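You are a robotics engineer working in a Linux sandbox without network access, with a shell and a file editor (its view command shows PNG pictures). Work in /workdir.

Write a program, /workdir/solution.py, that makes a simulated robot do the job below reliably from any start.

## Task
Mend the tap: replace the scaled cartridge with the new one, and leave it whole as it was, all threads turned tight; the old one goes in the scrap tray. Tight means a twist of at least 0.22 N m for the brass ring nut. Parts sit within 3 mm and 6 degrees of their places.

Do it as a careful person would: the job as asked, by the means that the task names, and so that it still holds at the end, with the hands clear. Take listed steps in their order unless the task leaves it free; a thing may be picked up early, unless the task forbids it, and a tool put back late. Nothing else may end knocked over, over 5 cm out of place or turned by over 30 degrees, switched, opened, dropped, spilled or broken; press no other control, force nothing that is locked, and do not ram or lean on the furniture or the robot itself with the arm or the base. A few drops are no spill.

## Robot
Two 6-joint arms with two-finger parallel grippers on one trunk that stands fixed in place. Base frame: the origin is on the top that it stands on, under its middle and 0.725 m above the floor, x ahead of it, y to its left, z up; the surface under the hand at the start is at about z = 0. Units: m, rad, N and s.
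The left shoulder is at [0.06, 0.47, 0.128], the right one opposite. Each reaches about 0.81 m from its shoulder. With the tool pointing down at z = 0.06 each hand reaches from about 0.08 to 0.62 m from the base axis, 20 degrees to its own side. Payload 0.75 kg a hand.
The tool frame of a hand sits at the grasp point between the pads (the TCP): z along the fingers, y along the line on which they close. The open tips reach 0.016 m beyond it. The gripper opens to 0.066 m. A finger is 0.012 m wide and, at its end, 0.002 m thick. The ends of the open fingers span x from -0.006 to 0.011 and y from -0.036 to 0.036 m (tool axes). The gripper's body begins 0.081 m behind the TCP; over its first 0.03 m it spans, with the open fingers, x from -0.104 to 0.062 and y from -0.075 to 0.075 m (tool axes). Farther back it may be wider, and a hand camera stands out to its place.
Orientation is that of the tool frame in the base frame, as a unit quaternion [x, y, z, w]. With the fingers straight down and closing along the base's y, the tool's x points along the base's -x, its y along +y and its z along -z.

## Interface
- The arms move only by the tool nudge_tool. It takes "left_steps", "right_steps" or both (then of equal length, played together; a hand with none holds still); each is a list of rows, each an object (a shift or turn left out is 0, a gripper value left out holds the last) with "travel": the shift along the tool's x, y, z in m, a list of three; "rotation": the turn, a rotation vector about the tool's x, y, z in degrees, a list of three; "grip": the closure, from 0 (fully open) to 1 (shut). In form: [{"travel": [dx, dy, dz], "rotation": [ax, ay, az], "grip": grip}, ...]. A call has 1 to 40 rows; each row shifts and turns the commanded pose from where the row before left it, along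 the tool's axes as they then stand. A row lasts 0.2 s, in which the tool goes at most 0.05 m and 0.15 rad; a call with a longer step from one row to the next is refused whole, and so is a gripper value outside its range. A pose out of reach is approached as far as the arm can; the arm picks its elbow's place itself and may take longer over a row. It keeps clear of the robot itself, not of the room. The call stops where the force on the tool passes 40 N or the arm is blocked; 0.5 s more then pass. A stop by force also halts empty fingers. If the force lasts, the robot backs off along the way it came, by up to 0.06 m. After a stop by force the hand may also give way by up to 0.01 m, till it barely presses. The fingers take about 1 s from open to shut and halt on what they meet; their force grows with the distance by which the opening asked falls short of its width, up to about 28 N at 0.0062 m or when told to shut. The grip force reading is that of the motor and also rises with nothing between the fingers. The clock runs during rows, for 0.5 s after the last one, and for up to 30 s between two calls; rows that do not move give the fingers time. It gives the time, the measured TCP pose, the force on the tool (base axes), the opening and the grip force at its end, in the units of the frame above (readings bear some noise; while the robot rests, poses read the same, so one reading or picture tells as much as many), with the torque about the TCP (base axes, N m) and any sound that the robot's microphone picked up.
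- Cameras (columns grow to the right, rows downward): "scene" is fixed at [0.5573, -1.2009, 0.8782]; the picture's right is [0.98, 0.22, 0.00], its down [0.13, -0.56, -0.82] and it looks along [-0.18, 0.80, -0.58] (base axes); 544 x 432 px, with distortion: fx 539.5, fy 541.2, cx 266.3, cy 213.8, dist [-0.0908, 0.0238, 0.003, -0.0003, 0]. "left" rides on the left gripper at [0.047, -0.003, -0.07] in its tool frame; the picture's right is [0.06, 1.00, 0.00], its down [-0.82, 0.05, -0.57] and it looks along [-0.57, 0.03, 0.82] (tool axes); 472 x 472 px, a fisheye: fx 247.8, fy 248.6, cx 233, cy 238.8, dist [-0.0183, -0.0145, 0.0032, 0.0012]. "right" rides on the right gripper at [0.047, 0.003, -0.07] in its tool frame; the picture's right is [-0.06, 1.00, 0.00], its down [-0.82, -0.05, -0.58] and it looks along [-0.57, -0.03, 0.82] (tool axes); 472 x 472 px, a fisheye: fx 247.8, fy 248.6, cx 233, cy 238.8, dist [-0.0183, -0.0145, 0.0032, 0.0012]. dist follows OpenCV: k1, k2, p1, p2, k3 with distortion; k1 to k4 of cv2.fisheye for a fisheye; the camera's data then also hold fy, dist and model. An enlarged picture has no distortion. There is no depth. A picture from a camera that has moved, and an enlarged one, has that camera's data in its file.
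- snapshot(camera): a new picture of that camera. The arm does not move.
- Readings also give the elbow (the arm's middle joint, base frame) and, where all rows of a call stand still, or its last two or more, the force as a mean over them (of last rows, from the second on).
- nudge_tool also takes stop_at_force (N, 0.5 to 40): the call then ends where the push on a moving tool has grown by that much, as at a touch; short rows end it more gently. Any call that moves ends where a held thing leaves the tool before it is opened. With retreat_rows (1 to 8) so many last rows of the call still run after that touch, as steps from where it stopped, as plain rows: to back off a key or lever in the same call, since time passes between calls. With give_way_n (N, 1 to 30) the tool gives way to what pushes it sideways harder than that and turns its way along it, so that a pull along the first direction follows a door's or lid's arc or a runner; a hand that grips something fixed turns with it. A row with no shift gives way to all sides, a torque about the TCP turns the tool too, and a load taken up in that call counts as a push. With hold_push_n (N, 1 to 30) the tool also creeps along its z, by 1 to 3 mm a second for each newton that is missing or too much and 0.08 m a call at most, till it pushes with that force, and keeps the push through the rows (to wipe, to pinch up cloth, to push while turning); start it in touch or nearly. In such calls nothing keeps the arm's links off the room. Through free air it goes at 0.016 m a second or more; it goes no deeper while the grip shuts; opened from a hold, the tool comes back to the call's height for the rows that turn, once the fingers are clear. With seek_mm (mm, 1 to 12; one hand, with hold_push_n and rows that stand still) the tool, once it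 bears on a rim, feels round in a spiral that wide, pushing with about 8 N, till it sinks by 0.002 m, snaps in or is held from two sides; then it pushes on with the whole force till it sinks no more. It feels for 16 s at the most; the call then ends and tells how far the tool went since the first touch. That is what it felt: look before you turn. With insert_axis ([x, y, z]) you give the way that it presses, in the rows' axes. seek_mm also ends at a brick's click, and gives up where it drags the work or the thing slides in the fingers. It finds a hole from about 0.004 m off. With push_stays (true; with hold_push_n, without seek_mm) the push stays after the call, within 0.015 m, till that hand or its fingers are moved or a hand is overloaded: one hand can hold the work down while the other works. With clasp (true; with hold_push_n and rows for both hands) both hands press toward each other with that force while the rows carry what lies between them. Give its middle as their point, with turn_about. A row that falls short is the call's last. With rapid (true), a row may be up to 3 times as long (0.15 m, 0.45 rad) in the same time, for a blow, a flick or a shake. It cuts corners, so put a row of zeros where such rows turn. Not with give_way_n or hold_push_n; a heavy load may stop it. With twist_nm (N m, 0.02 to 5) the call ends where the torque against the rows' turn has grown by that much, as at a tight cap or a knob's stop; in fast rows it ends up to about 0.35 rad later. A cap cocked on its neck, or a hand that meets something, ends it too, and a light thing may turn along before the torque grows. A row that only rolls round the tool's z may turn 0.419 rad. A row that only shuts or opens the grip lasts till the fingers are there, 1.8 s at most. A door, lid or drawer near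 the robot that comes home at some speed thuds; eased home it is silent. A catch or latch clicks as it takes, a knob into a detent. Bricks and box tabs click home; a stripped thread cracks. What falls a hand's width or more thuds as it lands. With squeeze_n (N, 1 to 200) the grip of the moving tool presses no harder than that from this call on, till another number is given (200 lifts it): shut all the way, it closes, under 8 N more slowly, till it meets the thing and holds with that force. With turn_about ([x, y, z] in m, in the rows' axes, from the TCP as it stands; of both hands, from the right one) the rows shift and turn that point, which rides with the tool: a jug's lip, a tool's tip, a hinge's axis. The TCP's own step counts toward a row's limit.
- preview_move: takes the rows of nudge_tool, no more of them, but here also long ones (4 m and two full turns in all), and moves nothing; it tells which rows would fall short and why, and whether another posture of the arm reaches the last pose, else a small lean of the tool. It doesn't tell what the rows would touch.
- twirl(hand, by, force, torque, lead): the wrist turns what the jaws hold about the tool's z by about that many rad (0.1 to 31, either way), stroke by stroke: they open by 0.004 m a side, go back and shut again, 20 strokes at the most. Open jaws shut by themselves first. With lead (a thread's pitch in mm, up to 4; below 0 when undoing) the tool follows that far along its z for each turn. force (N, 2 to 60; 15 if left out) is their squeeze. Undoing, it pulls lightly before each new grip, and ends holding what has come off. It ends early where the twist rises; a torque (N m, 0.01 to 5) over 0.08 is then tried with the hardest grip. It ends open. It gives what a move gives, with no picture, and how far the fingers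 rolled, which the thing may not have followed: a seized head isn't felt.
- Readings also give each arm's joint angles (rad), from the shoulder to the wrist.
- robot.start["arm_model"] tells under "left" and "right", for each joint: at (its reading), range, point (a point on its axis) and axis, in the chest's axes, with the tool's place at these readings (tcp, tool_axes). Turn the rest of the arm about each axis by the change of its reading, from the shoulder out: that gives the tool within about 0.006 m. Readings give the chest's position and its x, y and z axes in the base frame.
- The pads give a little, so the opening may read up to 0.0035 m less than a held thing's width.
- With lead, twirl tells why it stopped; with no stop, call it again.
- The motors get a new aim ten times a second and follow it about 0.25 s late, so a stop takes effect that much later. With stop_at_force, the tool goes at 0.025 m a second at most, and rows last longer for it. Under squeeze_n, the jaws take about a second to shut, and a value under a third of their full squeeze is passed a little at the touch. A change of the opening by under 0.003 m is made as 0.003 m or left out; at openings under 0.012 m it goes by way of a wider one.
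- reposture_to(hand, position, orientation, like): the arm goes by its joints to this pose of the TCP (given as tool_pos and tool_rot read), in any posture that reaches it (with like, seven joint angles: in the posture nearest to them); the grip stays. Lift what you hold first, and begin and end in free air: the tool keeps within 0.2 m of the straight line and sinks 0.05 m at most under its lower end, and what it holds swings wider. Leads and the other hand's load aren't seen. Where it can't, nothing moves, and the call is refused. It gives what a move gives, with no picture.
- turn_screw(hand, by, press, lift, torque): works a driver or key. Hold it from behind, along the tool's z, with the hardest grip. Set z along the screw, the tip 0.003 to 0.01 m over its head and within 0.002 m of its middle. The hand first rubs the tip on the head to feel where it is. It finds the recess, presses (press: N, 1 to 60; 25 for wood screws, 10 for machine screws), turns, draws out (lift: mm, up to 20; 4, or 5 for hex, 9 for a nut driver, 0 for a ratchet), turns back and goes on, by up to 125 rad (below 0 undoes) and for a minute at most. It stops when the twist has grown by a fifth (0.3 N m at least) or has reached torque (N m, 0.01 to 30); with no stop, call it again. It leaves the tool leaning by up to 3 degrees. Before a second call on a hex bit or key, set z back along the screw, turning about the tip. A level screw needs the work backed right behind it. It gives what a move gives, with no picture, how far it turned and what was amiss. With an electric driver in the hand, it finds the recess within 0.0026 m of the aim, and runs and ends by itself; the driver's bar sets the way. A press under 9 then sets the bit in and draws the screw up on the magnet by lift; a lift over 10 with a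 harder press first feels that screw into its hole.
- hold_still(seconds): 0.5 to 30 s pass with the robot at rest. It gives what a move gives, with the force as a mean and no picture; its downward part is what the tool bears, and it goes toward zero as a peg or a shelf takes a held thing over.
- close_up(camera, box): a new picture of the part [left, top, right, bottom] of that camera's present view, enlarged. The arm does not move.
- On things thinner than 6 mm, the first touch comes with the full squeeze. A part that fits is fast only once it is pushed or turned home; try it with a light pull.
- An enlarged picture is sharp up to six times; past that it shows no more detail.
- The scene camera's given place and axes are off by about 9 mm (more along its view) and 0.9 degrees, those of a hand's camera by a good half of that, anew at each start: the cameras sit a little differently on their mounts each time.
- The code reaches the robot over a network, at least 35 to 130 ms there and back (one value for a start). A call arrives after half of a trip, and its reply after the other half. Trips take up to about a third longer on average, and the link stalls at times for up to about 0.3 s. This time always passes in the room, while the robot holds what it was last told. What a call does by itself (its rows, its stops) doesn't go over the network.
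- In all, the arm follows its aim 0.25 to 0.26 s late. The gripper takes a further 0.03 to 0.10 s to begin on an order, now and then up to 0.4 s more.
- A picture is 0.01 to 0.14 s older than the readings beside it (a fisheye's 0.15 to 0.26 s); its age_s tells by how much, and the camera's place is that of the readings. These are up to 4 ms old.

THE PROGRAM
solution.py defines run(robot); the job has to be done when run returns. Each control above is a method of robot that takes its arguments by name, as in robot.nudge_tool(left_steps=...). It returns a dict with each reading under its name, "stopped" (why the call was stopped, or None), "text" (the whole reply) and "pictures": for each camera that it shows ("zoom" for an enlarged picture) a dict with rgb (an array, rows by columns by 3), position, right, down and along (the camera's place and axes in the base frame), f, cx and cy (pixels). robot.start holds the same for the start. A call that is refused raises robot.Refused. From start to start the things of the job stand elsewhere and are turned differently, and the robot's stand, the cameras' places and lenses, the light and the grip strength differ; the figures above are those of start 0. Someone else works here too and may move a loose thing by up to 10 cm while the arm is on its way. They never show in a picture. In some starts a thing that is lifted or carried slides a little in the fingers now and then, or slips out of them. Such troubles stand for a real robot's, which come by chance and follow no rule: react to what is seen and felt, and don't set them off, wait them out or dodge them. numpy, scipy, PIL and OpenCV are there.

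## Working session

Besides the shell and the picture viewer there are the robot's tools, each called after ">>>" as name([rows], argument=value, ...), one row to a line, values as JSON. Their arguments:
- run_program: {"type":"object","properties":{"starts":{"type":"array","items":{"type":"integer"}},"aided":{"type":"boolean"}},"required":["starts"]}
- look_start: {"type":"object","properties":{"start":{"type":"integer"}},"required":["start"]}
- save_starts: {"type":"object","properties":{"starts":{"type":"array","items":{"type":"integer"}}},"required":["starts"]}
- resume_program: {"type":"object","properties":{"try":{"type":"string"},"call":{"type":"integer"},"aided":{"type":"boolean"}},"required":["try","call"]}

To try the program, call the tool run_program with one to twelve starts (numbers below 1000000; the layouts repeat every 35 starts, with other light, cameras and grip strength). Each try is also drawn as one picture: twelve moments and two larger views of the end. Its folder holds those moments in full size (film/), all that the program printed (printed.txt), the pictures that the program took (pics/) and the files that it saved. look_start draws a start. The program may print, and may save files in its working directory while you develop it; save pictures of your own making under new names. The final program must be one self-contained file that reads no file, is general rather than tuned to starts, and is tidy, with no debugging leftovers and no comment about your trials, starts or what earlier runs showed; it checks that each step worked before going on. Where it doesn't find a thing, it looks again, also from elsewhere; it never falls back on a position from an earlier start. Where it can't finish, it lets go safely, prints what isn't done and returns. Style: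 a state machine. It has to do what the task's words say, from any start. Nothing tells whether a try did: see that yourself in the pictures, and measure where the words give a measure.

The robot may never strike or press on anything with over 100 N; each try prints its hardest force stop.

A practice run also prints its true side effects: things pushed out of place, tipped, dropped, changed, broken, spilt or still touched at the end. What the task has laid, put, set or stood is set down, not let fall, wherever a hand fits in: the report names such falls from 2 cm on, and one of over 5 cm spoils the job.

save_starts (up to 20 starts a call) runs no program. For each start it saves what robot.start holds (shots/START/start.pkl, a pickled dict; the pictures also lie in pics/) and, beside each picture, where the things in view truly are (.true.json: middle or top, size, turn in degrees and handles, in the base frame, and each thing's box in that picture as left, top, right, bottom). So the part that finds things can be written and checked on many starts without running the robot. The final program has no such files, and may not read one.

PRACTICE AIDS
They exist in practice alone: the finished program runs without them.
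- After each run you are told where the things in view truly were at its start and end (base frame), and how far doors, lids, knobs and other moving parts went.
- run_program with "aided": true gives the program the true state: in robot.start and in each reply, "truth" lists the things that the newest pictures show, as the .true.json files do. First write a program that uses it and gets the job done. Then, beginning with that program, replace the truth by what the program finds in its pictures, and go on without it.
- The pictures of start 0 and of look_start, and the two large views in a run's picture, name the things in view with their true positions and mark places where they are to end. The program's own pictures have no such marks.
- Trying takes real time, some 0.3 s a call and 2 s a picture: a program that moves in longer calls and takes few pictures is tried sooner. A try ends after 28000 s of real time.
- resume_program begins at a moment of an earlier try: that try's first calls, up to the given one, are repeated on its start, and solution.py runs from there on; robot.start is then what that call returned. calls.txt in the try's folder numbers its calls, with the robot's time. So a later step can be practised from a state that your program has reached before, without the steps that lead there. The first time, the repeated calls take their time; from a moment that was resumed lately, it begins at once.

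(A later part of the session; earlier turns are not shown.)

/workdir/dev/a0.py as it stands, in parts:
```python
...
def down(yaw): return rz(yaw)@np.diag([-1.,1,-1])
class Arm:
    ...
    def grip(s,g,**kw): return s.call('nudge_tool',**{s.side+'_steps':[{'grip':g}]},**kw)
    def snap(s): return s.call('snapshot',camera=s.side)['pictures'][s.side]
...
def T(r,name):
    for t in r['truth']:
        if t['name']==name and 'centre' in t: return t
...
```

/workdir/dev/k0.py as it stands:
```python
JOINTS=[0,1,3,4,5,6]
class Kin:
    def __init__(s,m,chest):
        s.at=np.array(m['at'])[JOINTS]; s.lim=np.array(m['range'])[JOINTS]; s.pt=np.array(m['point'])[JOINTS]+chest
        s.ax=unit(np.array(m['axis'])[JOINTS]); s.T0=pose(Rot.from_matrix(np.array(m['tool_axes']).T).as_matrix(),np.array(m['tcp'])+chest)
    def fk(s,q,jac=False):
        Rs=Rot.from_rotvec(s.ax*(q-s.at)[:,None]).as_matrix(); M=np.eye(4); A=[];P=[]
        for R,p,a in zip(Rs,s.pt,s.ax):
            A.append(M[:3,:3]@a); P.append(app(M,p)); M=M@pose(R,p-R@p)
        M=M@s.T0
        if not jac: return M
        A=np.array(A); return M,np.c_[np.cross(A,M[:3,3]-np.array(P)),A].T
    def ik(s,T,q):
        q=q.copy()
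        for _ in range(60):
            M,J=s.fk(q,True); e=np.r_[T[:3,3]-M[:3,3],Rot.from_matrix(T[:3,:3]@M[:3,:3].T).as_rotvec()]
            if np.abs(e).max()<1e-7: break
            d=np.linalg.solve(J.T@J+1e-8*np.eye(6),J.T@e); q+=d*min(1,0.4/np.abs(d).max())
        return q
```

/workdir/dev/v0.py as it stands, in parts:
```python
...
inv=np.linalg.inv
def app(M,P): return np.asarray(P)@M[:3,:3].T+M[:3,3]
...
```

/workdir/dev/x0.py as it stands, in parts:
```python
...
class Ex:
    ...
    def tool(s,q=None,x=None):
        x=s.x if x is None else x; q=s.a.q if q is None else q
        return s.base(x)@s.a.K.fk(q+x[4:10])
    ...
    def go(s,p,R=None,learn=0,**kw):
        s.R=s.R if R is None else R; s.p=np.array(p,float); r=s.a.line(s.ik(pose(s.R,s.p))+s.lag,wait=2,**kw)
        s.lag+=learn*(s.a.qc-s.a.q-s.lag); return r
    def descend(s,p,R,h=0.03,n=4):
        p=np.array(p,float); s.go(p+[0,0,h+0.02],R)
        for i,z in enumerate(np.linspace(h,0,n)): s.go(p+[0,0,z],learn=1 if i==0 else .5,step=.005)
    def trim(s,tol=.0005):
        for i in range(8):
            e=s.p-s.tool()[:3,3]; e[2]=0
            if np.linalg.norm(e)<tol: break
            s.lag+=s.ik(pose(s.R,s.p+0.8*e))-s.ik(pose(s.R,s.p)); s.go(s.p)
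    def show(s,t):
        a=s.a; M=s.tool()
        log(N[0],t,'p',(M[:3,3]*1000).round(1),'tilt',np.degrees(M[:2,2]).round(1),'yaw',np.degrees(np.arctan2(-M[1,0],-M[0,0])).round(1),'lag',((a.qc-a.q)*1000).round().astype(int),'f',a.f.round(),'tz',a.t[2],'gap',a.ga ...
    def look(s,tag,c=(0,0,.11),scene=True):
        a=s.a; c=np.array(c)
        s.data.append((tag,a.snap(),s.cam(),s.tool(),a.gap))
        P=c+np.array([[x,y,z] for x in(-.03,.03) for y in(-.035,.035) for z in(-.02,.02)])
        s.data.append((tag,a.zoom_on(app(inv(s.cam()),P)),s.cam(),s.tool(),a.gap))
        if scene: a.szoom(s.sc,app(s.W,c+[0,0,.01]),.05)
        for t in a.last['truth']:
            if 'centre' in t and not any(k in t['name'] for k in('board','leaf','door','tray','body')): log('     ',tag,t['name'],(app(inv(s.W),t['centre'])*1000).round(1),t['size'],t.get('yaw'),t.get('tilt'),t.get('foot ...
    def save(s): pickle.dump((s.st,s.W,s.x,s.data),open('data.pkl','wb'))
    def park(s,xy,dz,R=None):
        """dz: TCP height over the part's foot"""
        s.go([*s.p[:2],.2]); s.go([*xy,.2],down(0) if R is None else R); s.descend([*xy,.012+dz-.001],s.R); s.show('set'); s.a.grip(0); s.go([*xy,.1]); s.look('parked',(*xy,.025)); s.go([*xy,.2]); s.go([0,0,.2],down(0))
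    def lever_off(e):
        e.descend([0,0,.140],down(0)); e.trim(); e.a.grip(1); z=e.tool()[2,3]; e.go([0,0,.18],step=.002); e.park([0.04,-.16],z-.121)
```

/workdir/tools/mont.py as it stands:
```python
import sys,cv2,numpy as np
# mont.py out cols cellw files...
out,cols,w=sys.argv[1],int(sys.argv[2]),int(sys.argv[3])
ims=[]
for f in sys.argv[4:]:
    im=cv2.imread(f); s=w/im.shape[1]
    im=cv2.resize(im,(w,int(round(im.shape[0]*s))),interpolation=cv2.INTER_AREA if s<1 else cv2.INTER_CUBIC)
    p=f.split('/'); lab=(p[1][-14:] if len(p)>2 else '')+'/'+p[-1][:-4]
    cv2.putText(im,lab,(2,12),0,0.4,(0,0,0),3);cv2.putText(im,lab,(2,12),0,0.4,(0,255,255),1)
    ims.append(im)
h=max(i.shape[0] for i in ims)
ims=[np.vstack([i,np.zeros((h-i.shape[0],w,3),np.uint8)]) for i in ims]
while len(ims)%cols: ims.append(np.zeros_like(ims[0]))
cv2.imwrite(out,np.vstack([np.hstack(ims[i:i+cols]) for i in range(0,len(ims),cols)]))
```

```bash
cd /workdir; R=runs/010_start8; grep -v 'new cart\|lever\|scaled' $R/log.txt | tr -s ' ' | sed 's/tilt [^y]*//' | cut -c1-150; python3 tools/mont.py pics/a.png 4 400 $(ls $R/pics/*zoom.png | tail -n 12)
```

```text
calib 10 0.28422494486456307 [ 5.6 5.87 10.79 1.35] [-0.19 0.03 -0.19 1.97 -2.62 -0.64] [-6.89 0.77 6.92] [ 0.07 -0.21 -0.02]
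36 set p [ 39.3 -159.6 29.3] yaw 0.2 lag [ -7 5 12 -12 -8 10] f [-1. -0. 6.] tz -0.1 gap 0.0411 33.5 
 parked chrome dome [ -0. 0. 109.] [0.056, 0.056, 0.023] -108.0 0 [0.097, 0.12] 
 dome brass ring nut [ -0. 0. 106.] [0.05, 0.05, 0.014] -108.0 0 [0.099, 0.113] 
 dome chrome dome [ -0. 0. 109.] [0.056, 0.056, 0.023] -108.0 0 [0.097, 0.12] 
58 grip dome p [ 0.5 -0.3 112.2] yaw -79.7 lag [-8 -4 16 -2 -5 -1] f [-1. 0. 2.] tz 0.07 gap 0.0547 33.3 
59 turn p [ 3.8 -4.6 115.1] yaw -50.6 lag [ -1 -10 2 3 -1 -6] f [-3. -3. -3.] tz -0.05 gap 0.0547 33.1 {'heard': 'pop'}
60 turn p [ 5. -2.9 118. ] yaw -21.1 lag [ 0 -10 12 4 -3 -11] f [-2. -4. -3.] tz -0.12 gap 0.0547 32.8 
61 turn p [ 5.9 -0.7 118.3] yaw 8.8 lag [ 0 -10 13 4 7 -9] f [ 5. 5. -2.] tz -0.26 gap 0.0547 32.7 
62 turn p [ 4.8 1.8 119.2] yaw 38.6 lag [ -2 -10 15 -2 14 -9] f [ 6. 8. -1.] tz -0.28 gap 0.0547 33.4 
63 turn p [ 2.1 2.8 119.6] yaw 69.0 lag [ -7 -10 17 -3 11 -4] f [ 3. 5. -2.] tz -0.13 gap 0.0546 32.7 
64 turn p [ 0.5 2.6 119.6] yaw 98.7 lag [-10 -10 17 -4 7 -8] f [ 2. 5. -2.] tz -0.17 gap 0.0546 32.1 
65 turn p [ -1. 1.3 119.5] yaw 128.7 lag [-11 -11 18 -6 -3 -6] f [ 1. 4. -0.] tz -0.11 gap 0.0544 31.2 
66 turn p [ -1.5 0.7 119.1] yaw 158.7 lag [-13 -10 16 -4 -4 -4] f [3. 5. 2.] tz -0.08 gap 0.0544 31.6 
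67 turn p [ -1.7 -0.5 118.1] yaw -171.5 lag [-14 -11 13 0 -7 -6] f [2. 4. 0.] tz -0.1 gap 0.0544 31.4 
68 turn p [ -0.8 -1.6 118.1] yaw -141.7 lag [-10 -11 13 -1 -9 -2] f [1. 4. 1.] tz -0.07 gap 0.0544 31.7 
69 pull p [ -1.6 -3.3 118.2] yaw -141.7 lag [-11 -14 -1 -2 -1 -2] f [-1. -0. -3.] tz -0.06 gap 0.0544 31.9 
 turned brass ring nut [ -0. 0. 106.] [0.05, 0.05, 0.014] -107.0 0 [0.099, 0.113] 
 turned chrome dome [ 0.6 -1.9 114. ] [0.056, 0.056, 0.023] 163.0 1 [0.102, 0.126] 
84 grip dome p [ -0.2 0. 120.2] yaw -80.8 lag [ 3 -10 10 -2 -2 5] f [3. 3. 2.] tz -0.04 gap 0.0534 32.9 
85 turn p [ -0.7 -1.2 123.7] yaw -51.2 lag [ 3 -17 -1 -1 6 1] f [ 0. -1. -5.] tz -0.06 gap 0.0534 32.8 
86 turn p [ -0.3 -1.1 125.5] yaw -21.6 lag [ 3 -17 4 1 0 -4] f [ 3. 3. -1.] tz -0.06 gap 0.0534 32.8 
87 turn p [ -0.3 -1.4 125.6] yaw 8.4 lag [ 3 -16 4 1 -2 0] f [ 3. 2. -1.] tz -0.07 gap 0.0534 33.2 
88 turn p [ -0.8 -1.7 125.5] yaw 38.1 lag [ 3 -17 5 0 -4 -2] f [-1. -2. -3.] tz -0.09 gap 0.0534 32.8 
89 turn p [ -1. -1.1 125.6] yaw 68.2 lag [ 2 -17 5 0 -2 2] f [ 1. -0. -2.] tz -0.06 gap 0.0534 33.1 
90 turn p [ -0.4 -1.7 125.5] yaw 97.9 lag [ 2 -17 5 2 -4 0] f [-1. -3. -3.] tz -0.07 gap 0.0534 32.8 
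91 turn p [ -0.4 -1.5 125.5] yaw 127.5 lag [ 2 -17 5 2 -3 -2] f [-1. -2. -3.] tz -0.09 gap 0.0534 32.8 
92 turn p [ -0.8 -0.8 125.7] yaw 157.3 lag [ 2 -16 5 1 0 -3] f [ 3. 3. -2.] tz -0.1 gap 0.0534 33.2 
93 turn p [ -0.7 -0.8 125.7] yaw -172.7 lag [ 0 -17 5 4 -1 -1] f [ 2. 2. -2.] tz -0.07 gap 0.0534 33.2 
94 turn p [ -0.7 -0.5 125.7] yaw -142.9 lag [ 1 -17 6 3 0 -1] f [ 3. 3. -2.] tz -0.09 gap 0.0534 32.9 
95 pull p [ -0.5 -0.9 127.2] yaw -142.8 lag [ 1 -22 -2 5 8 1] f [ 1. -0. -6.] tz -0.05 gap 0.0534 32.9 
 turned brass ring nut [ -0. 0. 106.] [0.05, 0.05, 0.014] -107.0 0 [0.099, 0.113] 
 turned chrome dome [ -0.6 -1.3 117. ] [0.056, 0.056, 0.023] 97.0 1 [0.105, 0.129] 
 lifted brass ring nut [ -0. 0. 106.] [0.05, 0.05, 0.014] -107.0 0 [0.099, 0.113] 
 lifted chrome dome [ -2.2 -2.8 161. ] [0.056, 0.056, 0.023] 97.0 1 [0.149, 0.173] 
109 set p [ 39.1 -249.3 33.8] yaw 0.2 lag [-15 18 16 -10 -20 6] f [-4. -1. 22.] tz -0.03 gap 0.0532 32.7 
 parked chrome dome [ 39.9 -248.9 24. ] [0.056, 0.056, 0.023] -120.0 0 [0.012, 0.035] 
 nut brass ring nut [ -0. 0. 106.] [0.05, 0.05, 0.014] -107.0 0 [0.099, 0.113] 
 nut chrome dome [ 39.9 -248.9 24. ] [0.056, 0.056, 0.023] -120.0 0 [0.012, 0.035] 
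131 grip nut p [ 0.1 -0.2 114.4] yaw -79.9 lag [-8 -2 12 -3 -5 -1] f [-1. 0. 1.] tz -0.03 gap 0.0474 32.7 
132 turn p [ 0.3 -0.5 114.6] yaw -50.3 lag [ -8 -14 -3 -1 13 -4] f [ -2. -2. -11.] tz -0.08 gap 0.0473 32.5 
133 turn p [ 0.5 -0.3 114.8] yaw -20.6 lag [ -8 -16 1 -1 10 -6] f [ -5. -6. -12.] tz -0.06 gap 0.0473 32.4 
134 turn p [ 0.5 -0.1 114.8] yaw 9.4 lag [ -8 -16 2 -1 10 -2] f [-0. 1. -9.] tz -0.08 gap 0.0471 32.0 
135 turn p [ 0.5 0.1 114.9] yaw 39.3 lag [ -8 -16 2 -2 10 0] f [-1. 0. -9.] tz -0.07 gap 0.0471 32.1 
136 turn p [ 0.3 0. 115.2] yaw 68.8 lag [ -8 -16 3 -2 9 -6] f [-1. 0. -9.] tz -0.06 gap 0.0471 31.7 
137 turn p [ 0.1 0.1 115.3] yaw 98.9 lag [-10 -16 3 2 8 -3] f [-2. 0. -9.] tz -0.1 gap 0.0471 32.1 
138 turn p [ 0. 0.1 115.3] yaw 128.9 lag [-11 -16 3 2 8 1] f [ 0. 2. -8.] tz -0.13 gap 0.0471 31.6 
139 turn p [ -0.1 -0.1 115.5] yaw 158.3 lag [-10 -16 4 1 6 -6] f [-2. -1. -9.] tz -0.05 gap 0.0471 32.1 
140 turn p [ -0.2 -0.2 115.6] yaw -171.7 lag [-10 -16 4 -1 4 -2] f [-2. -1. -9.] tz -0.11 gap 0.0471 32.0 
141 turn p [ -0.2 -0.4 115.8] yaw -141.8 lag [-10 -16 4 -1 3 0] f [-1. 1. -7.] tz -0.11 gap 0.0471 31.7 
142 pull p [ -0.3 -0.4 115.8] yaw -141.9 lag [ -9 -20 -9 -2 20 0] f [ -2. -2. -16.] tz -0.07 gap 0.0469 31.8 
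 turned brass ring nut [ 0.3 -1. 107. ] [0.05, 0.05, 0.014] -172.0 0 [0.1, 0.114] 
 turned chrome dome [ 40.2 -249.8 24. ] [0.056, 0.056, 0.023] -120.0 0 [0.012, 0.035] 
163 grip nut p [ -0.4 0.9 117.5] yaw -80.5 lag [-7 -5 7 -1 -8 3] f [-5. -6. -0.] tz -0.07 gap 0.0473 32.9 
164 turn p [ -0.8 0.7 118. ] yaw -51.0 lag [ -7 -20 -2 -3 2 -2] f [ -6. -6. -10.] tz -0.06 gap 0.0473 32.7 
165 turn p [ -1.1 0.1 118.2] yaw -21.2 lag [ -7 -19 -2 -3 -1 -1] f [-5. -6. -6.] tz -0.09 gap 0.0473 33.1 
166 turn p [ -1.3 -0.2 118.4] yaw 8.7 lag [ -7 -20 -1 -4 -4 0] f [-4. -3. -3.] tz -0.1 gap 0.0473 32.9 
167 turn p [ -1. -0.9 118.4] yaw 38.5 lag [ -7 -20 -1 -2 -7 0] f [-2. -2. -1.] tz -0.11 gap 0.0473 33.1 
168 turn p [ -0.4 -1.3 118.5] yaw 68.0 lag [ -6 -19 -1 0 -7 -5] f [-2. -2. -1.] tz -0.11 gap 0.0473 32.5 
169 turn p [ 0.2 -1.5 118.6] yaw 97.9 lag [ -5 -19 -1 1 -7 -1] f [-3. -2. -2.] tz -0.09 gap 0.0473 33.1 
170 turn p [ 0.9 -1.4 118.7] yaw 127.7 lag [ -4 -20 0 2 -6 -1] f [-1. -1. -1.] tz -0.11 gap 0.0473 33.0 
171 turn p [ 1.3 -0.8 118.9] yaw 157.2 lag [ -3 -20 1 1 -5 -4] f [-3. -4. -4.] tz -0.14 gap 0.0473 32.7 
172 turn p [ 1.5 -0. 119.1] yaw -172.6 lag [ -4 -20 2 1 -1 1] f [-0. 0. -1.] tz -0.07 gap 0.0473 32.9 
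173 turn p [ 1.3 0.6 119.3] yaw -142.8 lag [ -4 -20 3 0 0 2] f [3. 4. 0.] tz -0.08 gap 0.0473 33.0 
174 pull p [ 1.3 0.6 119.4] yaw -142.8 lag [ -4 -23 -12 0 18 2] f [ -1. -2. -12.] tz -0.1 gap 0.0473 32.7 
 turned brass ring nut [ 0.3 -1. 108. ] [0.05, 0.05, 0.014] 125.0 0 [0.101, 0.115] 
 turned chrome dome [ 40.2 -249.8 24. ] [0.056, 0.056, 0.023] -120.0 0 [0.012, 0.035] 
191 grip nut p [ 0. 0.8 119.5] yaw -80.0 lag [-12 -6 5 -6 -5 7] f [-4. -4. -0.] tz 0.06 gap 0.0474 33.1 
192 turn p [ -0.4 0.8 119.9] yaw -50.4 lag [-12 -21 -3 -8 5 5] f [ -7. -7. -11.] tz -0.05 gap 0.0474 32.4 
193 turn p [ -0.8 0.3 120.2] yaw -20.8 lag [-12 -22 -2 -8 0 0] f [-6. -5. -9.] tz -0.12 gap 0.0474 32.4 
194 turn p [ -0.9 -0.3 120.2] yaw 9.1 lag [-12 -21 -2 -9 -2 2] f [-5. -3. -5.] tz -0.11 gap 0.0474 33.1 
195 turn p [ -0.8 -0.5 120.3] yaw 39.0 lag [-12 -21 -2 -8 -4 4] f [-3. -2. -3.] tz -0.12 gap 0.0473 32.9 
196 turn p [ -0.3 -0.9 120.5] yaw 68.7 lag [-12 -21 -1 -4 -5 2] f [-4. -2. -3.] tz -0.12 gap 0.0473 32.4 
197 turn p [ 0.4 -1.2 120.6] yaw 98.5 lag [-12 -21 -1 -2 -6 2] f [-2. -1. -2.] tz -0.13 gap 0.0473 32.7 
198 turn p [ 0.9 -1. 120.8] yaw 128.1 lag [-11 -21 0 -3 -4 0] f [-3. -3. -3.] tz -0.11 gap 0.0473 32.7 
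199 turn p [ 1.2 -0.6 121. ] yaw 157.8 lag [-10 -21 0 -4 -3 -1] f [-4. -4. -7.] tz -0.11 gap 0.0473 32.4 
200 turn p [ 1.2 -0.1 121.2] yaw -172.4 lag [-10 -22 2 -4 -2 -1] f [-4. -2. -6.] tz -0.1 gap 0.0473 32.9 
201 turn p [ 1. 0.2 121.4] yaw -142.6 lag [-10 -21 2 -4 -1 -1] f [-1. 1. -3.] tz -0.1 gap 0.0473 32.6 
202 pull p [ 1. 0.3 121.4] yaw -142.6 lag [-11 -26 -11 -4 14 -1] f [ -5. -5. -17.] tz -0.08 gap 0.0473 32.4 
 turned brass ring nut [ 0.3 -1. 110. ] [0.05, 0.05, 0.014] 64.0 0 [0.102, 0.117] 
 turned chrome dome [ 40.2 -249.8 24. ] [0.056, 0.056, 0.023] -120.0 0 [0.012, 0.035] 
223 grip nut p [ 0.2 0.6 122.3] yaw -80.7 lag [ 0 -14 6 -5 0 13] f [-0. -2. -0.] tz -0.09 gap 0.0474 33.3 
224 turn p [ -0.5 0.4 123. ] yaw -51.2 lag [ 0 -24 -10 -6 18 8] f [ -4. -6. -15.] tz -0.08 gap 0.0474 32.9 
225 turn p [ -0.9 0.1 123.2] yaw -21.6 lag [ -1 -26 -6 -7 11 3] f [ -3. -5. -10.] tz -0.07 gap 0.0474 32.3 
226 turn p [ -1.2 -0.4 123.3] yaw 8.3 lag [ -1 -26 -6 -7 8 5] f [ -2. -4. -10.] tz -0.07 gap 0.0474 32.8 
227 turn p [ -1. -1. 123.4] yaw 38.4 lag [ -1 -26 -5 -5 5 10] f [ -2. -4. -10.] tz -0.1 gap 0.0474 32.7 
228 turn p [ -0.5 -1.4 123.6] yaw 67.8 lag [ -1 -26 -4 -2 3 3] f [-2. -4. -8.] tz -0.09 gap 0.0473 32.2 
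229 turn p [ -0.1 -1.7 123.9] yaw 97.6 lag [ 0 -26 -3 -2 1 3] f [-2. -3. -6.] tz -0.14 gap 0.0473 33.1 
230 turn p [ 0.5 -0.9 126. ] yaw 127.3 lag [ 1 -26 4 -2 -3 3] f [ 1. 0. -3.] tz -0.06 gap 0.0473 32.3 
231 turn p [ 0.6 -0.7 126. ] yaw 157.3 lag [ 1 -26 4 -2 -3 7] f [ 3. 1. -3.] tz -0.1 gap 0.0473 32.7 
232 turn p [ 0.8 -0.8 126.1] yaw -173.0 lag [ 1 -26 5 -2 -3 5] f [-0. -2. -4.] tz -0.09 gap 0.0473 33.1 
233 turn p [ 0.8 -0.2 126.7] yaw -143.3 lag [ 1 -27 7 -2 -3 4] f [-1. -2. -5.] tz -0.05 gap 0.0473 33.0 
234 pull p [ -0. -0.6 130.2] yaw -143.3 lag [ 0 -30 4 -3 -4 4] f [-0. -1. -5.] tz -0.05 gap 0.0473 33.3 
 turned brass ring nut [ -1.6 -1.6 116. ] [0.05, 0.05, 0.014] 2.0 2 [0.108, 0.125] 
 turned chrome dome [ 40.2 -249.8 24. ] [0.056, 0.056, 0.023] -120.0 0 [0.012, 0.035] 
 lifted brass ring nut [ -1.6 -1.6 158. ] [0.05, 0.05, 0.014] 2.0 2 [0.15, 0.167] 
 lifted chrome dome [ 40.2 -249.8 24. ] [0.056, 0.056, 0.023] -120.0 0 [0.012, 0.035] 
248 set p [ -60.1 -239. 33. ] yaw 0.5 lag [ 1 5 15 -16 -3 37] f [-4. -3. 17.] tz 0.1 gap 0.0473 32.6 
 parked brass ring nut [ -57.8 -239.6 19. ] [0.05, 0.05, 0.014] 146.0 0 [0.012, 0.026] 
 parked chrome dome [ 40.2 -249.8 24. ] [0.056, 0.056, 0.023] -120.0 0 [0.012, 0.035] 
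 cart brass ring nut [ -57.8 -239.6 19. ] [0.05, 0.05, 0.014] 146.0 0 [0.012, 0.026] 
 cart chrome dome [ 40.2 -249.8 24. ] [0.056, 0.056, 0.023] -120.0 0 [0.012, 0.035] 
```

View /workdir/pics/a.png

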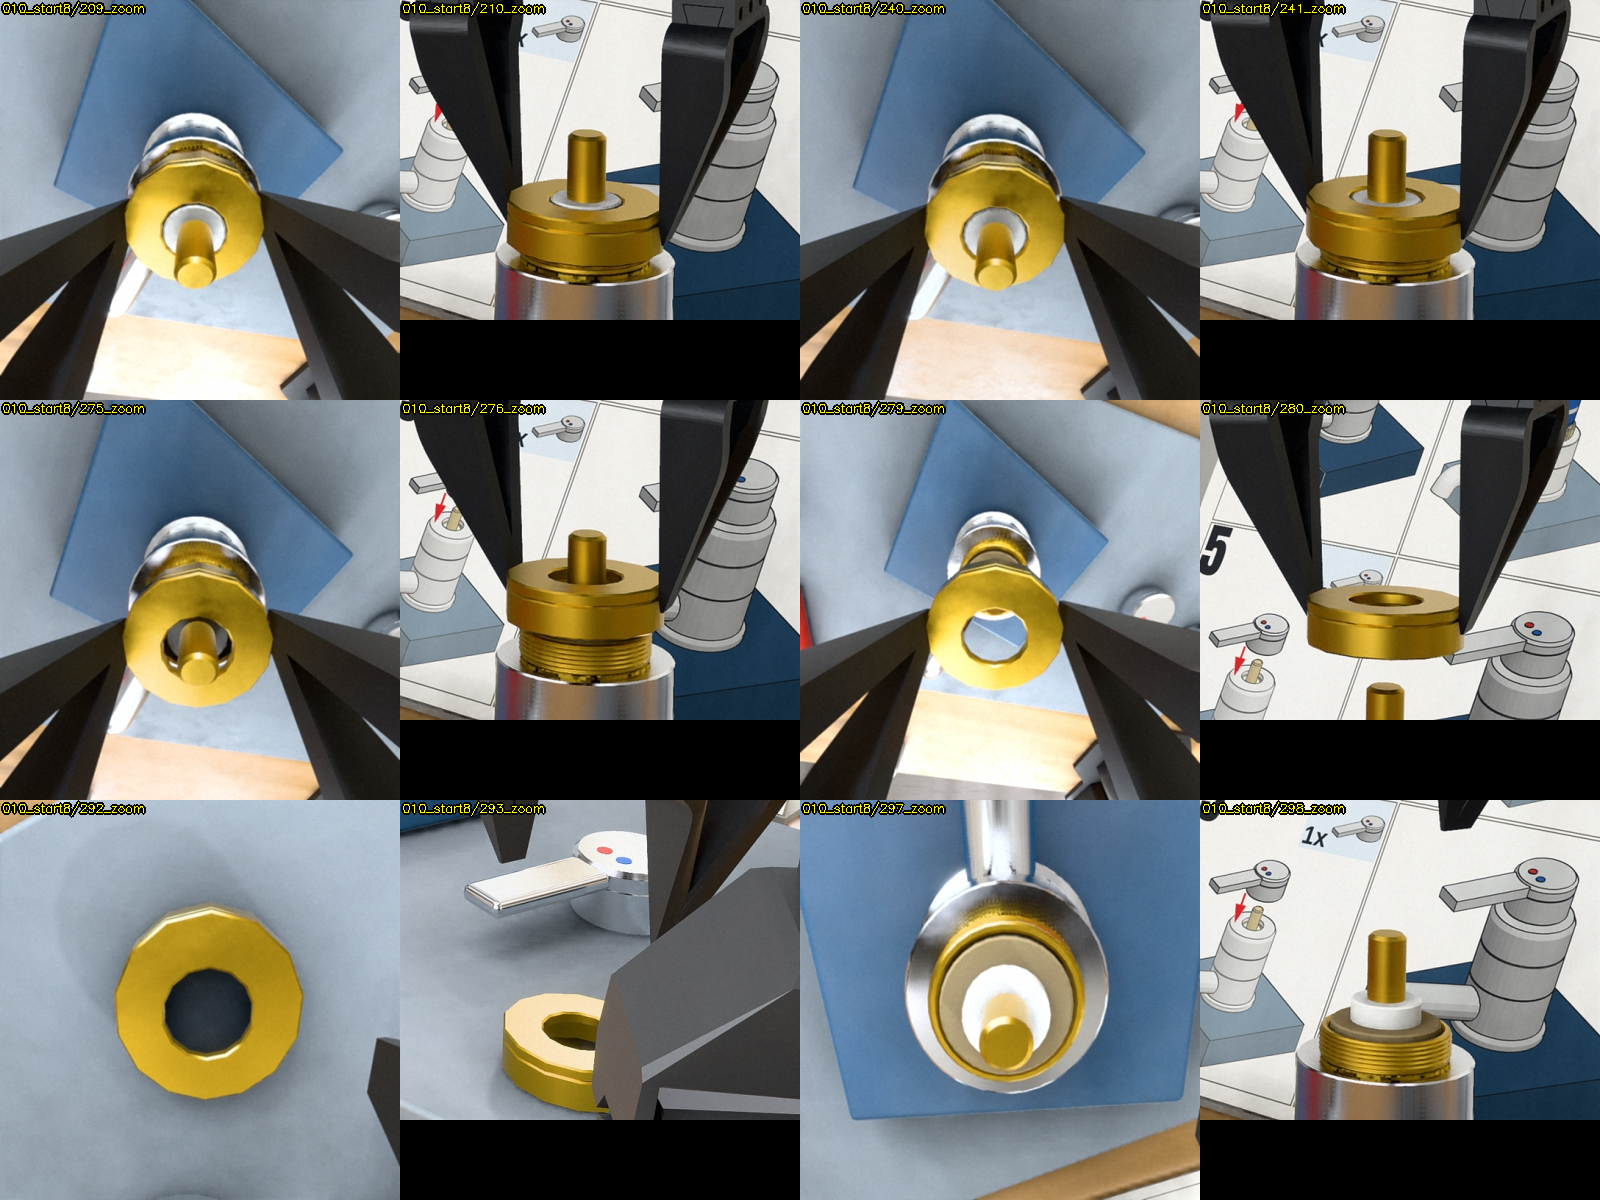

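```bash
cd /workdir/dev
cat v0.py k0.py a0.py x0.py - > ../solution.py <<'E'
def run(robot):
    e=Ex(robot); a=e.a
    def where(n):
        a.snap(); t=T(a.last,n); return app(inv(e.W),t['centre']),np.radians(t['yaw']-T(robot.start,'chrome dome')['yaw'])
    try:
        e.lever_off()
        e.descend([0,0,.115],down(0)); e.trim(); a.grip(1); e.show('grip dome'); z=e.tool()[2,3]
        for zz in np.arange(.118,.14,.004): e.go([0,0,zz],step=.002); e.show('pull')
        e.go([0,0,.18],step=.004); e.look('dome lifted',(0,0,.16)); e.park([.04,-.25],z-.097)
        y=round((e.az-2.5)/(np.pi/6))*np.pi/6; z=.118
        for stroke in range(4):
            e.descend([0,0,z],down(y),h=.01,n=3); e.trim(); a.grip(1); e.show('grip nut')
            e.go([0,0,z+.004],down(y+2.6),astep=.14); e.go([0,0,z+.005],down(y+5.236),astep=.14); e.show('turn')
            z+=.00125
            if stroke<3: a.grip(0)
        e.go([0,0,.18],step=.004); e.look('nut lifted',(0,0,.16)); e.park([-.06,-.24],.019)
        e.descend([0.002,0,.135],down(0)); e.trim(); a.grip(1); e.show('grip old'); e.look('old')
        for zz in np.arange(.138,.16,.004): e.go([0.002,0,zz],step=.002); e.show('pull')
        e.go([0.002,0,.2],step=.004); e.look('old lifted',(0,0,.16)); e.park([-.12,-.16],.061)
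        e.look('empty'); e.go([0.03,0,.15]); e.look('empty'); e.go([0,0,.2]); e.go([-.05,.15,.2])
        p,_=where('new cartridge'); e.go([p[0],p[1],.12]); e.look('new',p); e.descend([p[0]+.002,p[1],.073],down(0)); e.trim(); a.grip(1); e.show('grip new'); e.look('new',p)
        e.go([*p[:2],.2]); e.go([.002,0,.2]); e.descend([.002,0,.176],down(0),h=.01,n=3); e.trim(); e.look('new over',(0,0,.13))
        for zz in np.arange(.172,.120,-.004): e.go([0.002,0,zz],step=.002); e.show('push')
        e.go([.002,0,.135]); a.grip(0); e.go([0,0,.2]); e.look('new in')
        e.go([-.06,-.24,.2]); p,yw=where('brass ring nut'); e.descend([*p[:2],.031],down((yw+.26)%(np.pi/6)-.26)); e.trim(); a.grip(1); e.show('grip nut'); e.look('nut',p)
        e.go([*p[:2],.2]); y+=5.236; e.go([0,0,.2],down(y)); e.descend([0,0,.162],down(y),h=.01,n=3); e.trim(); e.look('nut over',(0,0,.14))
        e.go([0,0,.14],step=.003); e.trim()
        for zz in np.arange(.136,.117,-.003): e.go([0,0,zz],step=.002); e.show('push')
        e.look('nut on'); z=.118
        for stroke in range(5):
            for i in range(1,11):
                e.go([0,0,z],down(y-.5236*i))
                if stroke in(0,3,4) or i==10: e.show('turn')
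                if a.t[2]>.35: break
            if a.t[2]>.35: break
            z=e.tool()[2,3]; a.grip(0); e.descend([0,0,z],down(y),h=.01,n=3); e.trim(); a.grip(1); z-=.002
        e.look('nut tight'); a.grip(0); e.go([0,0,.2]); e.go([0,0,.2],down(0)); e.look('nut tight')
    finally: e.save()
E
```

```text
(no output)
```

>>> run_program(starts=[8], aided=true)

```text
start 8: the program ran to its end; ended at 700 s after 412 calls; force stops 1, the hardest at 40 N; side effects: none; picture: runs/011_start8/film.png
truly, at the start (base frame, m): mixer tap body middle [0.323, -0.102, 0.06], turned -108.0 degrees; new cartridge middle [0.346, 0.07, 0.044], turned -173.0 degrees; chrome dome middle [0.353, -0.112, 0.109], turned -108.0 degrees; tap lever middle [0.327, -0.104, 0.133], turned -108.0 degrees; scrap tray top [0.215, 0.108, 0.016], turned -91.0 degrees; scrap tray middle [0.215, 0.108, 0.025], turned -91.0 degrees; plumbing board middle [0.309, -0.079, 0.006], turned -88.0 degrees; tap leaflet middle [0.587, -0.065, 0.133], turned -90.0 degrees
truly, at the end (base frame, m): mixer tap body middle [0.323, -0.103, 0.06], turned -108.0 degrees; new cartridge middle [0.352, 0.071, 0.044], turned -146.0 degrees; brass ring nut middle [0.371, 0.053, 0.037], turned 63.0 degrees; chrome dome middle [0.313, -0.363, 0.024], turned -107.0 degrees; tap lever middle [0.317, -0.27, 0.024], turned -108.0 degrees; scaled cartridge middle [0.19, -0.228, 0.044], turned -106.0 degrees; scrap tray top [0.215, 0.107, 0.016], turned -91.0 degrees; plumbing board middle [0.309, -0.079, 0.006], turned -88.0 degrees; tap leaflet middle [0.587, -0.065, 0.133], turned -90.0 degrees; scrap tray middle [0.215, 0.107, 0.025], turned -91.0 degrees
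```

```bash
cd /workdir; R=runs/011_start8; awk '/^  /{k=$0; sub(/\[.*/,"",k); n=split(k,w," "); k=w[n-1] w[n]; v=$0; sub(/^[^[]*/,"",v); if(last[k]==v) next; last[k]=v} {print}' $R/log.txt | tr -s ' ' | sed 's/tilt [^y]*//; s/\[0.0[0-9]*, 0.0[0-9]*, 0.0[0-9]*\]//' | cut -c1-150; python3 tools/mont.py pics/a.png 6 300 $(ls $R/pics/*zoom.png | tail -n 24)
```

```text
calib 10 0.24113133045447027 [5.59 5.99 8.95 1.22] [-0.14 0.05 -0.19 1.92 -2.63 -0.49] [-6.94 0.89 6.99] [ 0.09 -0.21 -0.01]
36 set p [ 41.3 -160.5 30.1] yaw -0.0 lag [ 2 7 11 -2 -1 4] f [1. 0. 4.] tz 0.07 gap 0.0411 32.8 
 parked new cartridge [-63.8 170.6 44. ]  -173.0 0 [0.012, 0.075] 
 parked chrome dome [ -0. 0. 109.]  -108.0 0 [0.097, 0.12] 
 parked tap lever [ 14.6 -161.4 24. ]  -108.0 0 [0.012, 0.036] 
49 grip dome p [ -0.5 0.3 112.2] yaw -0.0 lag [ 4 -3 15 -2 -3 1] f [-1. -2. 1.] tz -0.07 gap 0.0558 33.6 
50 pull p [ -0.4 0.4 112.2] yaw -0.1 lag [ 4 -9 9 -3 6 1] f [-4. -5. -6.] tz -0.15 gap 0.0558 33.4 
51 pull p [ -0.4 0.4 112.2] yaw -0.0 lag [ 3 -13 3 -3 15 1] f [-2. -2. -8.] tz -0.09 gap 0.0558 33.4 
52 pull p [ -1.1 -1.4 115.7] yaw 0.1 lag [ 4 -15 4 -3 3 4] f [ -2. -3. -10.] tz -0.11 gap 0.0549 30.2 {'heard': 'pop'}
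53 pull p [ -1. -1.3 117.6] yaw 0.1 lag [ 4 -18 2 -3 6 4] f [-1. -1. -5.] tz -0.09 gap 0.0549 30.0 
54 pull p [ -0.9 -1.3 120.6] yaw 0.1 lag [ 4 -20 2 -3 6 4] f [-0. -0. -6.] tz -0.12 gap 0.0549 29.7 
55 pull p [ -0.8 -1.5 122.7] yaw 0.1 lag [ 4 -22 -2 -3 9 4] f [ 2. 2. -6.] tz -0.08 gap 0.0549 30.3 
 dome lifted brass ring nut [ -0. 0. 106.]  -108.0 0 [0.099, 0.113] 
 dome lifted chrome dome [ -0.3 -2.2 160. ]  -107.0 2 [0.148, 0.173] 
 dome lifted scaled cartridge [ -0. 0. 105.]  -108.0 0 [0.074, 0.137] 
66 set p [ 39.1 -249.7 27.7] yaw 0.1 lag [ -7 8 10 -12 -2 11] f [-2. -0. 8.] tz 0.13 gap 0.0549 29.9 
 parked chrome dome [ 39.5 -251.1 24. ]  -107.0 0 [0.012, 0.035] 
78 grip nut p [ 0.2 -0.2 116.1] yaw -60.1 lag [ 5 -3 10 3 1 2] f [ 0. -1. 2.] tz -0.03 gap 0.0486 32.7 
80 turn p [ -0.1 -0.2 117.2] yaw -120.3 lag [ 4 -6 4 4 9 -4] f [-1. -3. -5.] tz -0.08 gap 0.0486 33.2 
90 grip nut p [ 0.1 -0.1 117.3] yaw -60.0 lag [ -8 -16 19 -3 -7 1] f [2. 4. 0.] tz 0.07 gap 0.0486 33.0 
92 turn p [ -0.1 0. 118.9] yaw -120.3 lag [ -8 -19 12 -4 1 -4] f [-1. 0. -8.] tz -0.1 gap 0.0486 33.2 
103 grip nut p [ 0.5 -0.3 120.7] yaw -60.2 lag [-10 -11 22 -4 -16 2] f [-5. -5. -0.] tz -0.04 gap 0.0486 32.2 
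105 turn p [ -0.1 -0.2 122. ] yaw -120.6 lag [-11 -18 21 -4 -15 -7] f [-3. -1. -0.] tz -0.13 gap 0.0486 32.2 
120 grip nut p [ -0.3 1. 120.4] yaw -60.3 lag [ -2 -23 31 -4 -21 4] f [-4. -6. -1.] tz -0.04 gap 0.0486 32.5 
122 turn p [ 0.1 0.4 125.1] yaw -120.9 lag [ -1 -28 38 -3 -31 -5] f [-3. -5. -3.] tz -0.06 gap 0.0486 32.9 
 nut lifted brass ring nut [ -1.3 0.6 160. ]  10.0 2 [0.151, 0.169] 
 nut lifted scaled cartridge [ -0. 0. 106.]  -108.0 0 [0.074, 0.137] 
133 set p [ -59.8 -239.9 30.9] yaw -0.0 lag [-13 3 31 -15 -25 7] f [0. 1. 3.] tz -0.05 gap 0.0486 32.9 
 parked brass ring nut [ -58.4 -240.8 19. ]  131.0 0 [0.012, 0.026] 
146 grip old p [ 1.7 -0.2 132.9] yaw 0.0 lag [ -3 -30 45 -1 -24 -2] f [6. 6. 2.] tz -0.08 gap 0.0105 33.1 
150 pull p [ 1.7 -0.1 132.9] yaw 0.0 lag [ -4 -34 40 0 -19 -3] f [ 1. 1. -3.] tz -0.06 gap 0.0105 32.5 
151 pull p [ 1.5 -0.8 133.2] yaw 0.0 lag [ -4 -36 31 0 -12 -3] f [ -2. -3. -12.] tz -0.04 gap 0.0107 33.1 
152 pull p [ 1.1 -1.1 135.7] yaw 0.3 lag [ -4 -37 28 0 -11 1] f [ -2. -3. -14.] tz -0.13 gap 0.0107 33.4 
153 pull p [ 1. -1. 137.9] yaw 0.4 lag [ -4 -39 26 0 -8 3] f [ -2. -3. -15.] tz -0.08 gap 0.0107 33.0 
154 pull p [ 0.6 -1.1 141. ] yaw 0.4 lag [ -4 -40 24 -2 -8 4] f [ -2. -2. -14.] tz -0.09 gap 0.0107 32.6 
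155 pull p [ 0.4 -1. 144.3] yaw 0.4 lag [ -4 -42 25 -2 -10 4] f [ -1. -2. -15.] tz -0.08 gap 0.0109 33.2 
 old lifted scaled cartridge [ 0.3 -1. 166. ]  -105.0 2 [0.134, 0.198] 
166 set p [-119.5 -159.9 72.3] yaw -0.1 lag [ 2 -1 30 1 -19 3] f [1. 0. 3.] tz 0.07 gap 0.0105 33.0 
 parked scaled cartridge [-119.2 -160.7 44. ]  -106.0 0 [0.012, 0.075] 
STOP stopped in row 1 (right hand): the force on the tool passed its limit at 40 N (the readings are from after the stop); the commanded pose is now t
201 grip new p [-57.9 151.6 64.3] yaw 0.7 lag [ 1 58 -21 -10 3 13] f [-1. 1. 18.] tz 0.02 gap 0.0 0.0 {'stops so far': '1, the hardest at 40 N', 'stop
 new new cartridge [-56.6 170.9 44. ]  -150.0 0 [0.012, 0.075] 
219 push p [ 2.6 2.3 182.1] yaw -0.1 lag [ 15 55 1 -22 -1 26] f [1. 0. 3.] tz 0.03 gap 0.0 0.0 {'stops so far': '1, the hardest at 40 N'}
220 push p [ 2.9 3.2 179.1] yaw -0.1 lag [ 15 53 7 -22 -3 26] f [2. 1. 4.] tz 0.08 gap 0.0 0.2 {'stops so far': '1, the hardest at 40 N'}
221 push p [ 2.7 3.2 174.8] yaw -0.1 lag [ 14 53 7 -22 -4 25] f [2. 1. 3.] tz 0.07 gap 0.0 0.1 {'stops so far': '1, the hardest at 40 N'}
222 push p [ 3. 3.3 171. ] yaw -0.1 lag [ 15 54 6 -22 -3 25] f [2. 2. 3.] tz 0.09 gap 0.0 0.0 {'stops so far': '1, the hardest at 40 N'}
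223 push p [ 3. 3.4 166.9] yaw -0.1 lag [ 15 53 7 -22 -5 25] f [1. 2. 3.] tz 0.04 gap 0.0 0.0 {'stops so far': '1, the hardest at 40 N'}
224 push p [ 3. 3.7 162.4] yaw -0.1 lag [ 14 52 7 -22 -4 25] f [1. 1. 3.] tz 0.05 gap 0.0 0.1 {'stops so far': '1, the hardest at 40 N'}
225 push p [ 3.2 4.4 159.9] yaw -0.2 lag [ 14 52 12 -22 -6 24] f [1. 1. 3.] tz 0.1 gap 0.0 0.1 {'stops so far': '1, the hardest at 40 N'}
226 push p [ 3.3 4.4 156.3] yaw -0.2 lag [ 15 52 13 -22 -8 24] f [1. 1. 3.] tz 0.05 gap 0.0 0.1 {'stops so far': '1, the hardest at 40 N'}
227 push p [ 3.3 4.6 152.2] yaw -0.2 lag [ 14 50 16 -22 -11 24] f [1. 1. 3.] tz -0.08 gap 0.0 0.1 {'stops so far': '1, the hardest at 40 N'}
228 push p [ 3.4 4.4 147.7] yaw -0.2 lag [ 15 51 13 -22 -10 24] f [1. 1. 3.] tz -0.08 gap 0.0 0.2 {'stops so far': '1, the hardest at 40 N'}
229 push p [ 3.3 5.1 144.9] yaw -0.2 lag [ 14 50 18 -22 -13 24] f [1. 1. 3.] tz -0.07 gap 0.0 0.0 {'stops so far': '1, the hardest at 40 N'}
230 push p [ 3.8 5.3 141.1] yaw -0.2 lag [ 15 50 20 -22 -14 24] f [1. 1. 4.] tz -0.05 gap 0.0 0.1 {'stops so far': '1, the hardest at 40 N'}
231 push p [ 3.8 4.8 136.8] yaw -0.2 lag [ 15 52 16 -22 -12 24] f [1. 1. 3.] tz -0.04 gap 0.0 0.0 {'stops so far': '1, the hardest at 40 N'}
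248 grip nut p [ -58.3 -240.8 30.2] yaw -0.5 lag [ 25 55 8 -34 -2 67] f [-1. 0. 3.] tz 0.06 gap 0.0486 32.4 {'stops so far': '1, the hardest at 40 N'}
 nut brass ring nut [ -58.4 -240.8 19. ]  131.0 0 [0.012, 0.027] 
 nut over brass ring nut [ -0. 0. 149.]  11.0 1 [0.141, 0.156] 
278 push p [ 0.6 1.3 140. ] yaw -119.9 lag [ 15 50 10 -15 -17 28] f [-2. -3. 1.] tz 0.09 gap 0.0486 33.0 {'stops so far': '1, the hardest at 40 N'}
279 push p [ 1.6 3.3 138.6] yaw -119.9 lag [ 15 49 18 -15 -16 28] f [1. 0. 3.] tz 0.08 gap 0.0486 33.1 {'stops so far': '1, the hardest at 40 N'}
280 push p [ 1.5 3.4 136.3] yaw -119.9 lag [ 15 49 20 -15 -18 28] f [1. 1. 3.] tz 0.08 gap 0.0486 33.2 {'stops so far': '1, the hardest at 40 N'}
281 push p [ 1.3 3.1 133. ] yaw -119.9 lag [ 15 50 18 -15 -17 28] f [1. 0. 3.] tz 0.1 gap 0.0486 33.0 {'stops so far': '1, the hardest at 40 N'}
282 push p [ 1.5 3.5 130.2] yaw -119.9 lag [ 15 49 20 -15 -18 28] f [1. 1. 3.] tz 0.08 gap 0.0486 33.7 {'stops so far': '1, the hardest at 40 N'}
283 push p [ 1.2 3.1 126.3] yaw -119.9 lag [ 15 49 17 -15 -17 28] f [2. 1. 3.] tz 0.09 gap 0.0486 33.3 {'stops so far': '1, the hardest at 40 N'}
284 push p [ 1.4 3.2 125.3] yaw -119.9 lag [ 15 51 20 -15 -20 28] f [2. 1. 6.] tz 0.03 gap 0.0486 33.0 {'stops so far': '1, the hardest at 40 N'}
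 nut on brass ring nut [ 1. 3.5 114. ]  11.0 0 [0.107, 0.122] 
288 turn p [ 2.7 4.7 125.1] yaw -149.1 lag [ 15 52 18 -11 -8 41] f [5. 4. 8.] tz 0.14 gap 0.0486 33.0 {'stops so far': '1, the hardest at 40 N'}
289 turn p [ 2.2 4.2 124.8] yaw -179.5 lag [ 16 52 16 -13 -9 36] f [ 1. -0. 5.] tz 0.12 gap 0.0486 33.0 {'stops so far': '1, the hardest at 40 N'}
290 turn p [ 2.1 3.7 124.6] yaw 150.3 lag [ 16 53 15 -13 -10 32] f [ 0. -1. 4.] tz 0.14 gap 0.0486 32.2 {'stops so far': '1, the hardest at 40 N'}
291 turn p [ 1.8 3.2 124.7] yaw 120.3 lag [ 15 54 13 -13 -11 31] f [2. 1. 4.] tz 0.08 gap 0.0486 33.0 {'stops so far': '1, the hardest at 40 N'}
292 turn p [ 1.6 3.1 124.4] yaw 90.3 lag [ 15 54 13 -13 -11 30] f [ 1. -1. 4.] tz 0.15 gap 0.0486 32.9 {'stops so far': '1, the hardest at 40 N'}
293 turn p [ 2.9 3.7 124.4] yaw 60.3 lag [15 54 13 -7 -6 30] f [2. 0. 5.] tz 0.14 gap 0.0486 33.0 {'stops so far': '1, the hardest at 40 N'}
294 turn p [ 4. 3.7 124.6] yaw 30.3 lag [ 18 54 13 -10 -4 33] f [3. 1. 7.] tz 0.16 gap 0.0486 33.1 {'stops so far': '1, the hardest at 40 N'}
295 turn p [ 5. 3.6 124.7] yaw 0.4 lag [20 54 14 -9 -3 37] f [4. 2. 6.] tz 0.13 gap 0.0486 33.1 {'stops so far': '1, the hardest at 40 N'}
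296 turn p [ 3.5 2.6 124.6] yaw -29.8 lag [ 18 54 13 -10 -11 31] f [ 0. -2. 4.] tz 0.08 gap 0.0486 33.1 {'stops so far': '1, the hardest at 40 N'}
297 turn p [ 2.5 2.7 124.3] yaw -59.8 lag [ 18 53 13 -16 -12 33] f [ 1. -1. 4.] tz 0.11 gap 0.0486 33.5 {'stops so far': '1, the hardest at 40 N'}
315 turn p [ -4.3 0.5 124. ] yaw -58.7 lag [ 7 41 4 -20 -1 37] f [3. 4. 2.] tz 0.11 gap 0.0486 32.8 {'stops so far': '1, the hardest at 40 N'}
STOP stopped in row 7 (right hand): the held thing left the tool; the commanded pose is now the measured one
340 turn p [ 3.8 1.9 122.8] yaw -59.8 lag [ 11 48 11 -12 -3 30] f [-1. -1. -0.] tz 0.11 gap 0.0 25.8 {'stops so far': '1, the hardest at 40 N'}
STOP stopped in row 7 (right hand): the held thing left the tool; the commanded pose is now the measured one
356 turn p [ 7.4 -0.4 122.9] yaw -149.5 lag [ 14 36 25 -12 -8 23] f [5. 4. 0.] tz -0.07 gap 0.0 25.8 {'stops so far': '1, the hardest at 40 N', 'stopp
357 turn p [ 7.7 -0.6 122.9] yaw -179.2 lag [ 15 37 25 -10 -7 28] f [-0. -0. -0.] tz 0.08 gap 0.0 26.1 {'stops so far': '1, the hardest at 40 N'}
358 turn p [ 7.1 -1. 122.9] yaw 150.9 lag [ 15 36 25 -12 -11 30] f [-2. -3. -1.] tz 0.11 gap 0.0 25.9 {'stops so far': '1, the hardest at 40 N'}
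359 turn p [ 7.6 -0.8 122.9] yaw 120.9 lag [ 14 37 25 -10 -8 30] f [ 0. 0. -0.] tz 0.15 gap 0.0 25.6 {'stops so far': '1, the hardest at 40 N'}
360 turn p [ 7.3 0.1 122.8] yaw 90.9 lag [ 15 37 24 -14 -4 30] f [2. 2. 0.] tz 0.07 gap 0.0 25.8 {'stops so far': '1, the hardest at 40 N'}
361 turn p [ 6.9 -1.1 123. ] yaw 61.0 lag [ 14 37 24 -12 -10 31] f [-2. -2. -1.] tz 0.08 gap 0.0 26.0 {'stops so far': '1, the hardest at 40 N'}
362 turn p [ 7.1 -0.5 123. ] yaw 31.0 lag [ 14 37 25 -13 -8 32] f [ 0. 0. -0.] tz 0.05 gap 0.0 25.6 {'stops so far': '1, the hardest at 40 N'}
363 turn p [ 6.8 -1.1 123. ] yaw 0.8 lag [ 14 37 24 -13 -11 28] f [-2. -2. -1.] tz 0.04 gap 0.0 26.2 {'stops so far': '1, the hardest at 40 N'}
364 turn p [ 7.6 -0.2 123.1] yaw -29.0 lag [ 14 37 24 -11 -5 32] f [2. 2. 0.] tz 0.08 gap 0.0 25.3 {'stops so far': '1, the hardest at 40 N'}
365 turn p [ 7.1 -0.1 123.1] yaw -59.2 lag [ 14 37 25 -14 -6 29] f [1. 1. 0.] tz 0.04 gap 0.0 25.4 {'stops so far': '1, the hardest at 40 N'}
380 turn p [ 1.7 0.9 121.3] yaw -148.5 lag [ 6 24 31 -5 2 33] f [ 2. 2. -0.] tz 0.31 gap 0.0405 33.1 {'stops so far': '1, the hardest at 40 N'}
STOP stopped in row 4 (right hand): the held thing left the tool; the commanded pose is now the measured one
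381 turn p [ 5.6 -2.1 122.9] yaw -167.8 lag [ 19 25 34 -12 -8 234] f [-2. -1. -1.] tz 0.0 gap 0.0 22.7 {'stops so far': '1, the hardest at 40 N', 'sto
382 turn p [ 5.4 -2.9 122.7] yaw 162.4 lag [ 19 26 33 -12 -11 238] f [-3. -3. -1.] tz 0.08 gap 0.0 22.5 {'stops so far': '1, the hardest at 40 N'}
383 turn p [ 5.9 -2. 122.9] yaw 132.7 lag [ 19 26 33 -11 -5 243] f [1. 1. 0.] tz 0.08 gap 0.0 23.2 {'stops so far': '1, the hardest at 40 N'}
384 turn p [ 5.7 -2.3 122.9] yaw 102.5 lag [ 19 26 33 -11 -7 240] f [-2. -2. -1.] tz 0.1 gap 0.0 23.0 {'stops so far': '1, the hardest at 40 N'}
385 turn p [ 5.4 -3.2 122.7] yaw 72.5 lag [ 19 26 33 -11 -12 239] f [-3. -4. -1.] tz 0.04 gap 0.0 22.2 {'stops so far': '1, the hardest at 40 N'}
386 turn p [ 5.4 -2.6 122.7] yaw 42.6 lag [ 18 26 32 -11 -9 241] f [-2. -2. -1.] tz 0.07 gap 0.0 23.4 {'stops so far': '1, the hardest at 40 N'}
387 turn p [ 5.1 -2.7 122.7] yaw 12.5 lag [ 19 26 33 -13 -10 239] f [-1. -1. -0.] tz 0.05 gap 0.0 22.8 {'stops so far': '1, the hardest at 40 N'}
388 turn p [ 4.8 -2.9 122.7] yaw -17.2 lag [ 18 26 32 -13 -11 244] f [-3. -3. -1.] tz 0.05 gap 0.0 23.2 {'stops so far': '1, the hardest at 40 N'}
389 turn p [ 5.4 -3. 122.7] yaw -47.5 lag [ 19 26 33 -11 -11 239] f [-2. -3. -1.] tz 0.1 gap 0.0 23.5 {'stops so far': '1, the hardest at 40 N'}
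 nut tight new cartridge [-57.5 173.7 44. ]  -146.0 0 [0.012, 0.075] 
 nut tight brass ring nut [-33.9 162.5 37. ]  63.0 90 [0.012, 0.062] 
```

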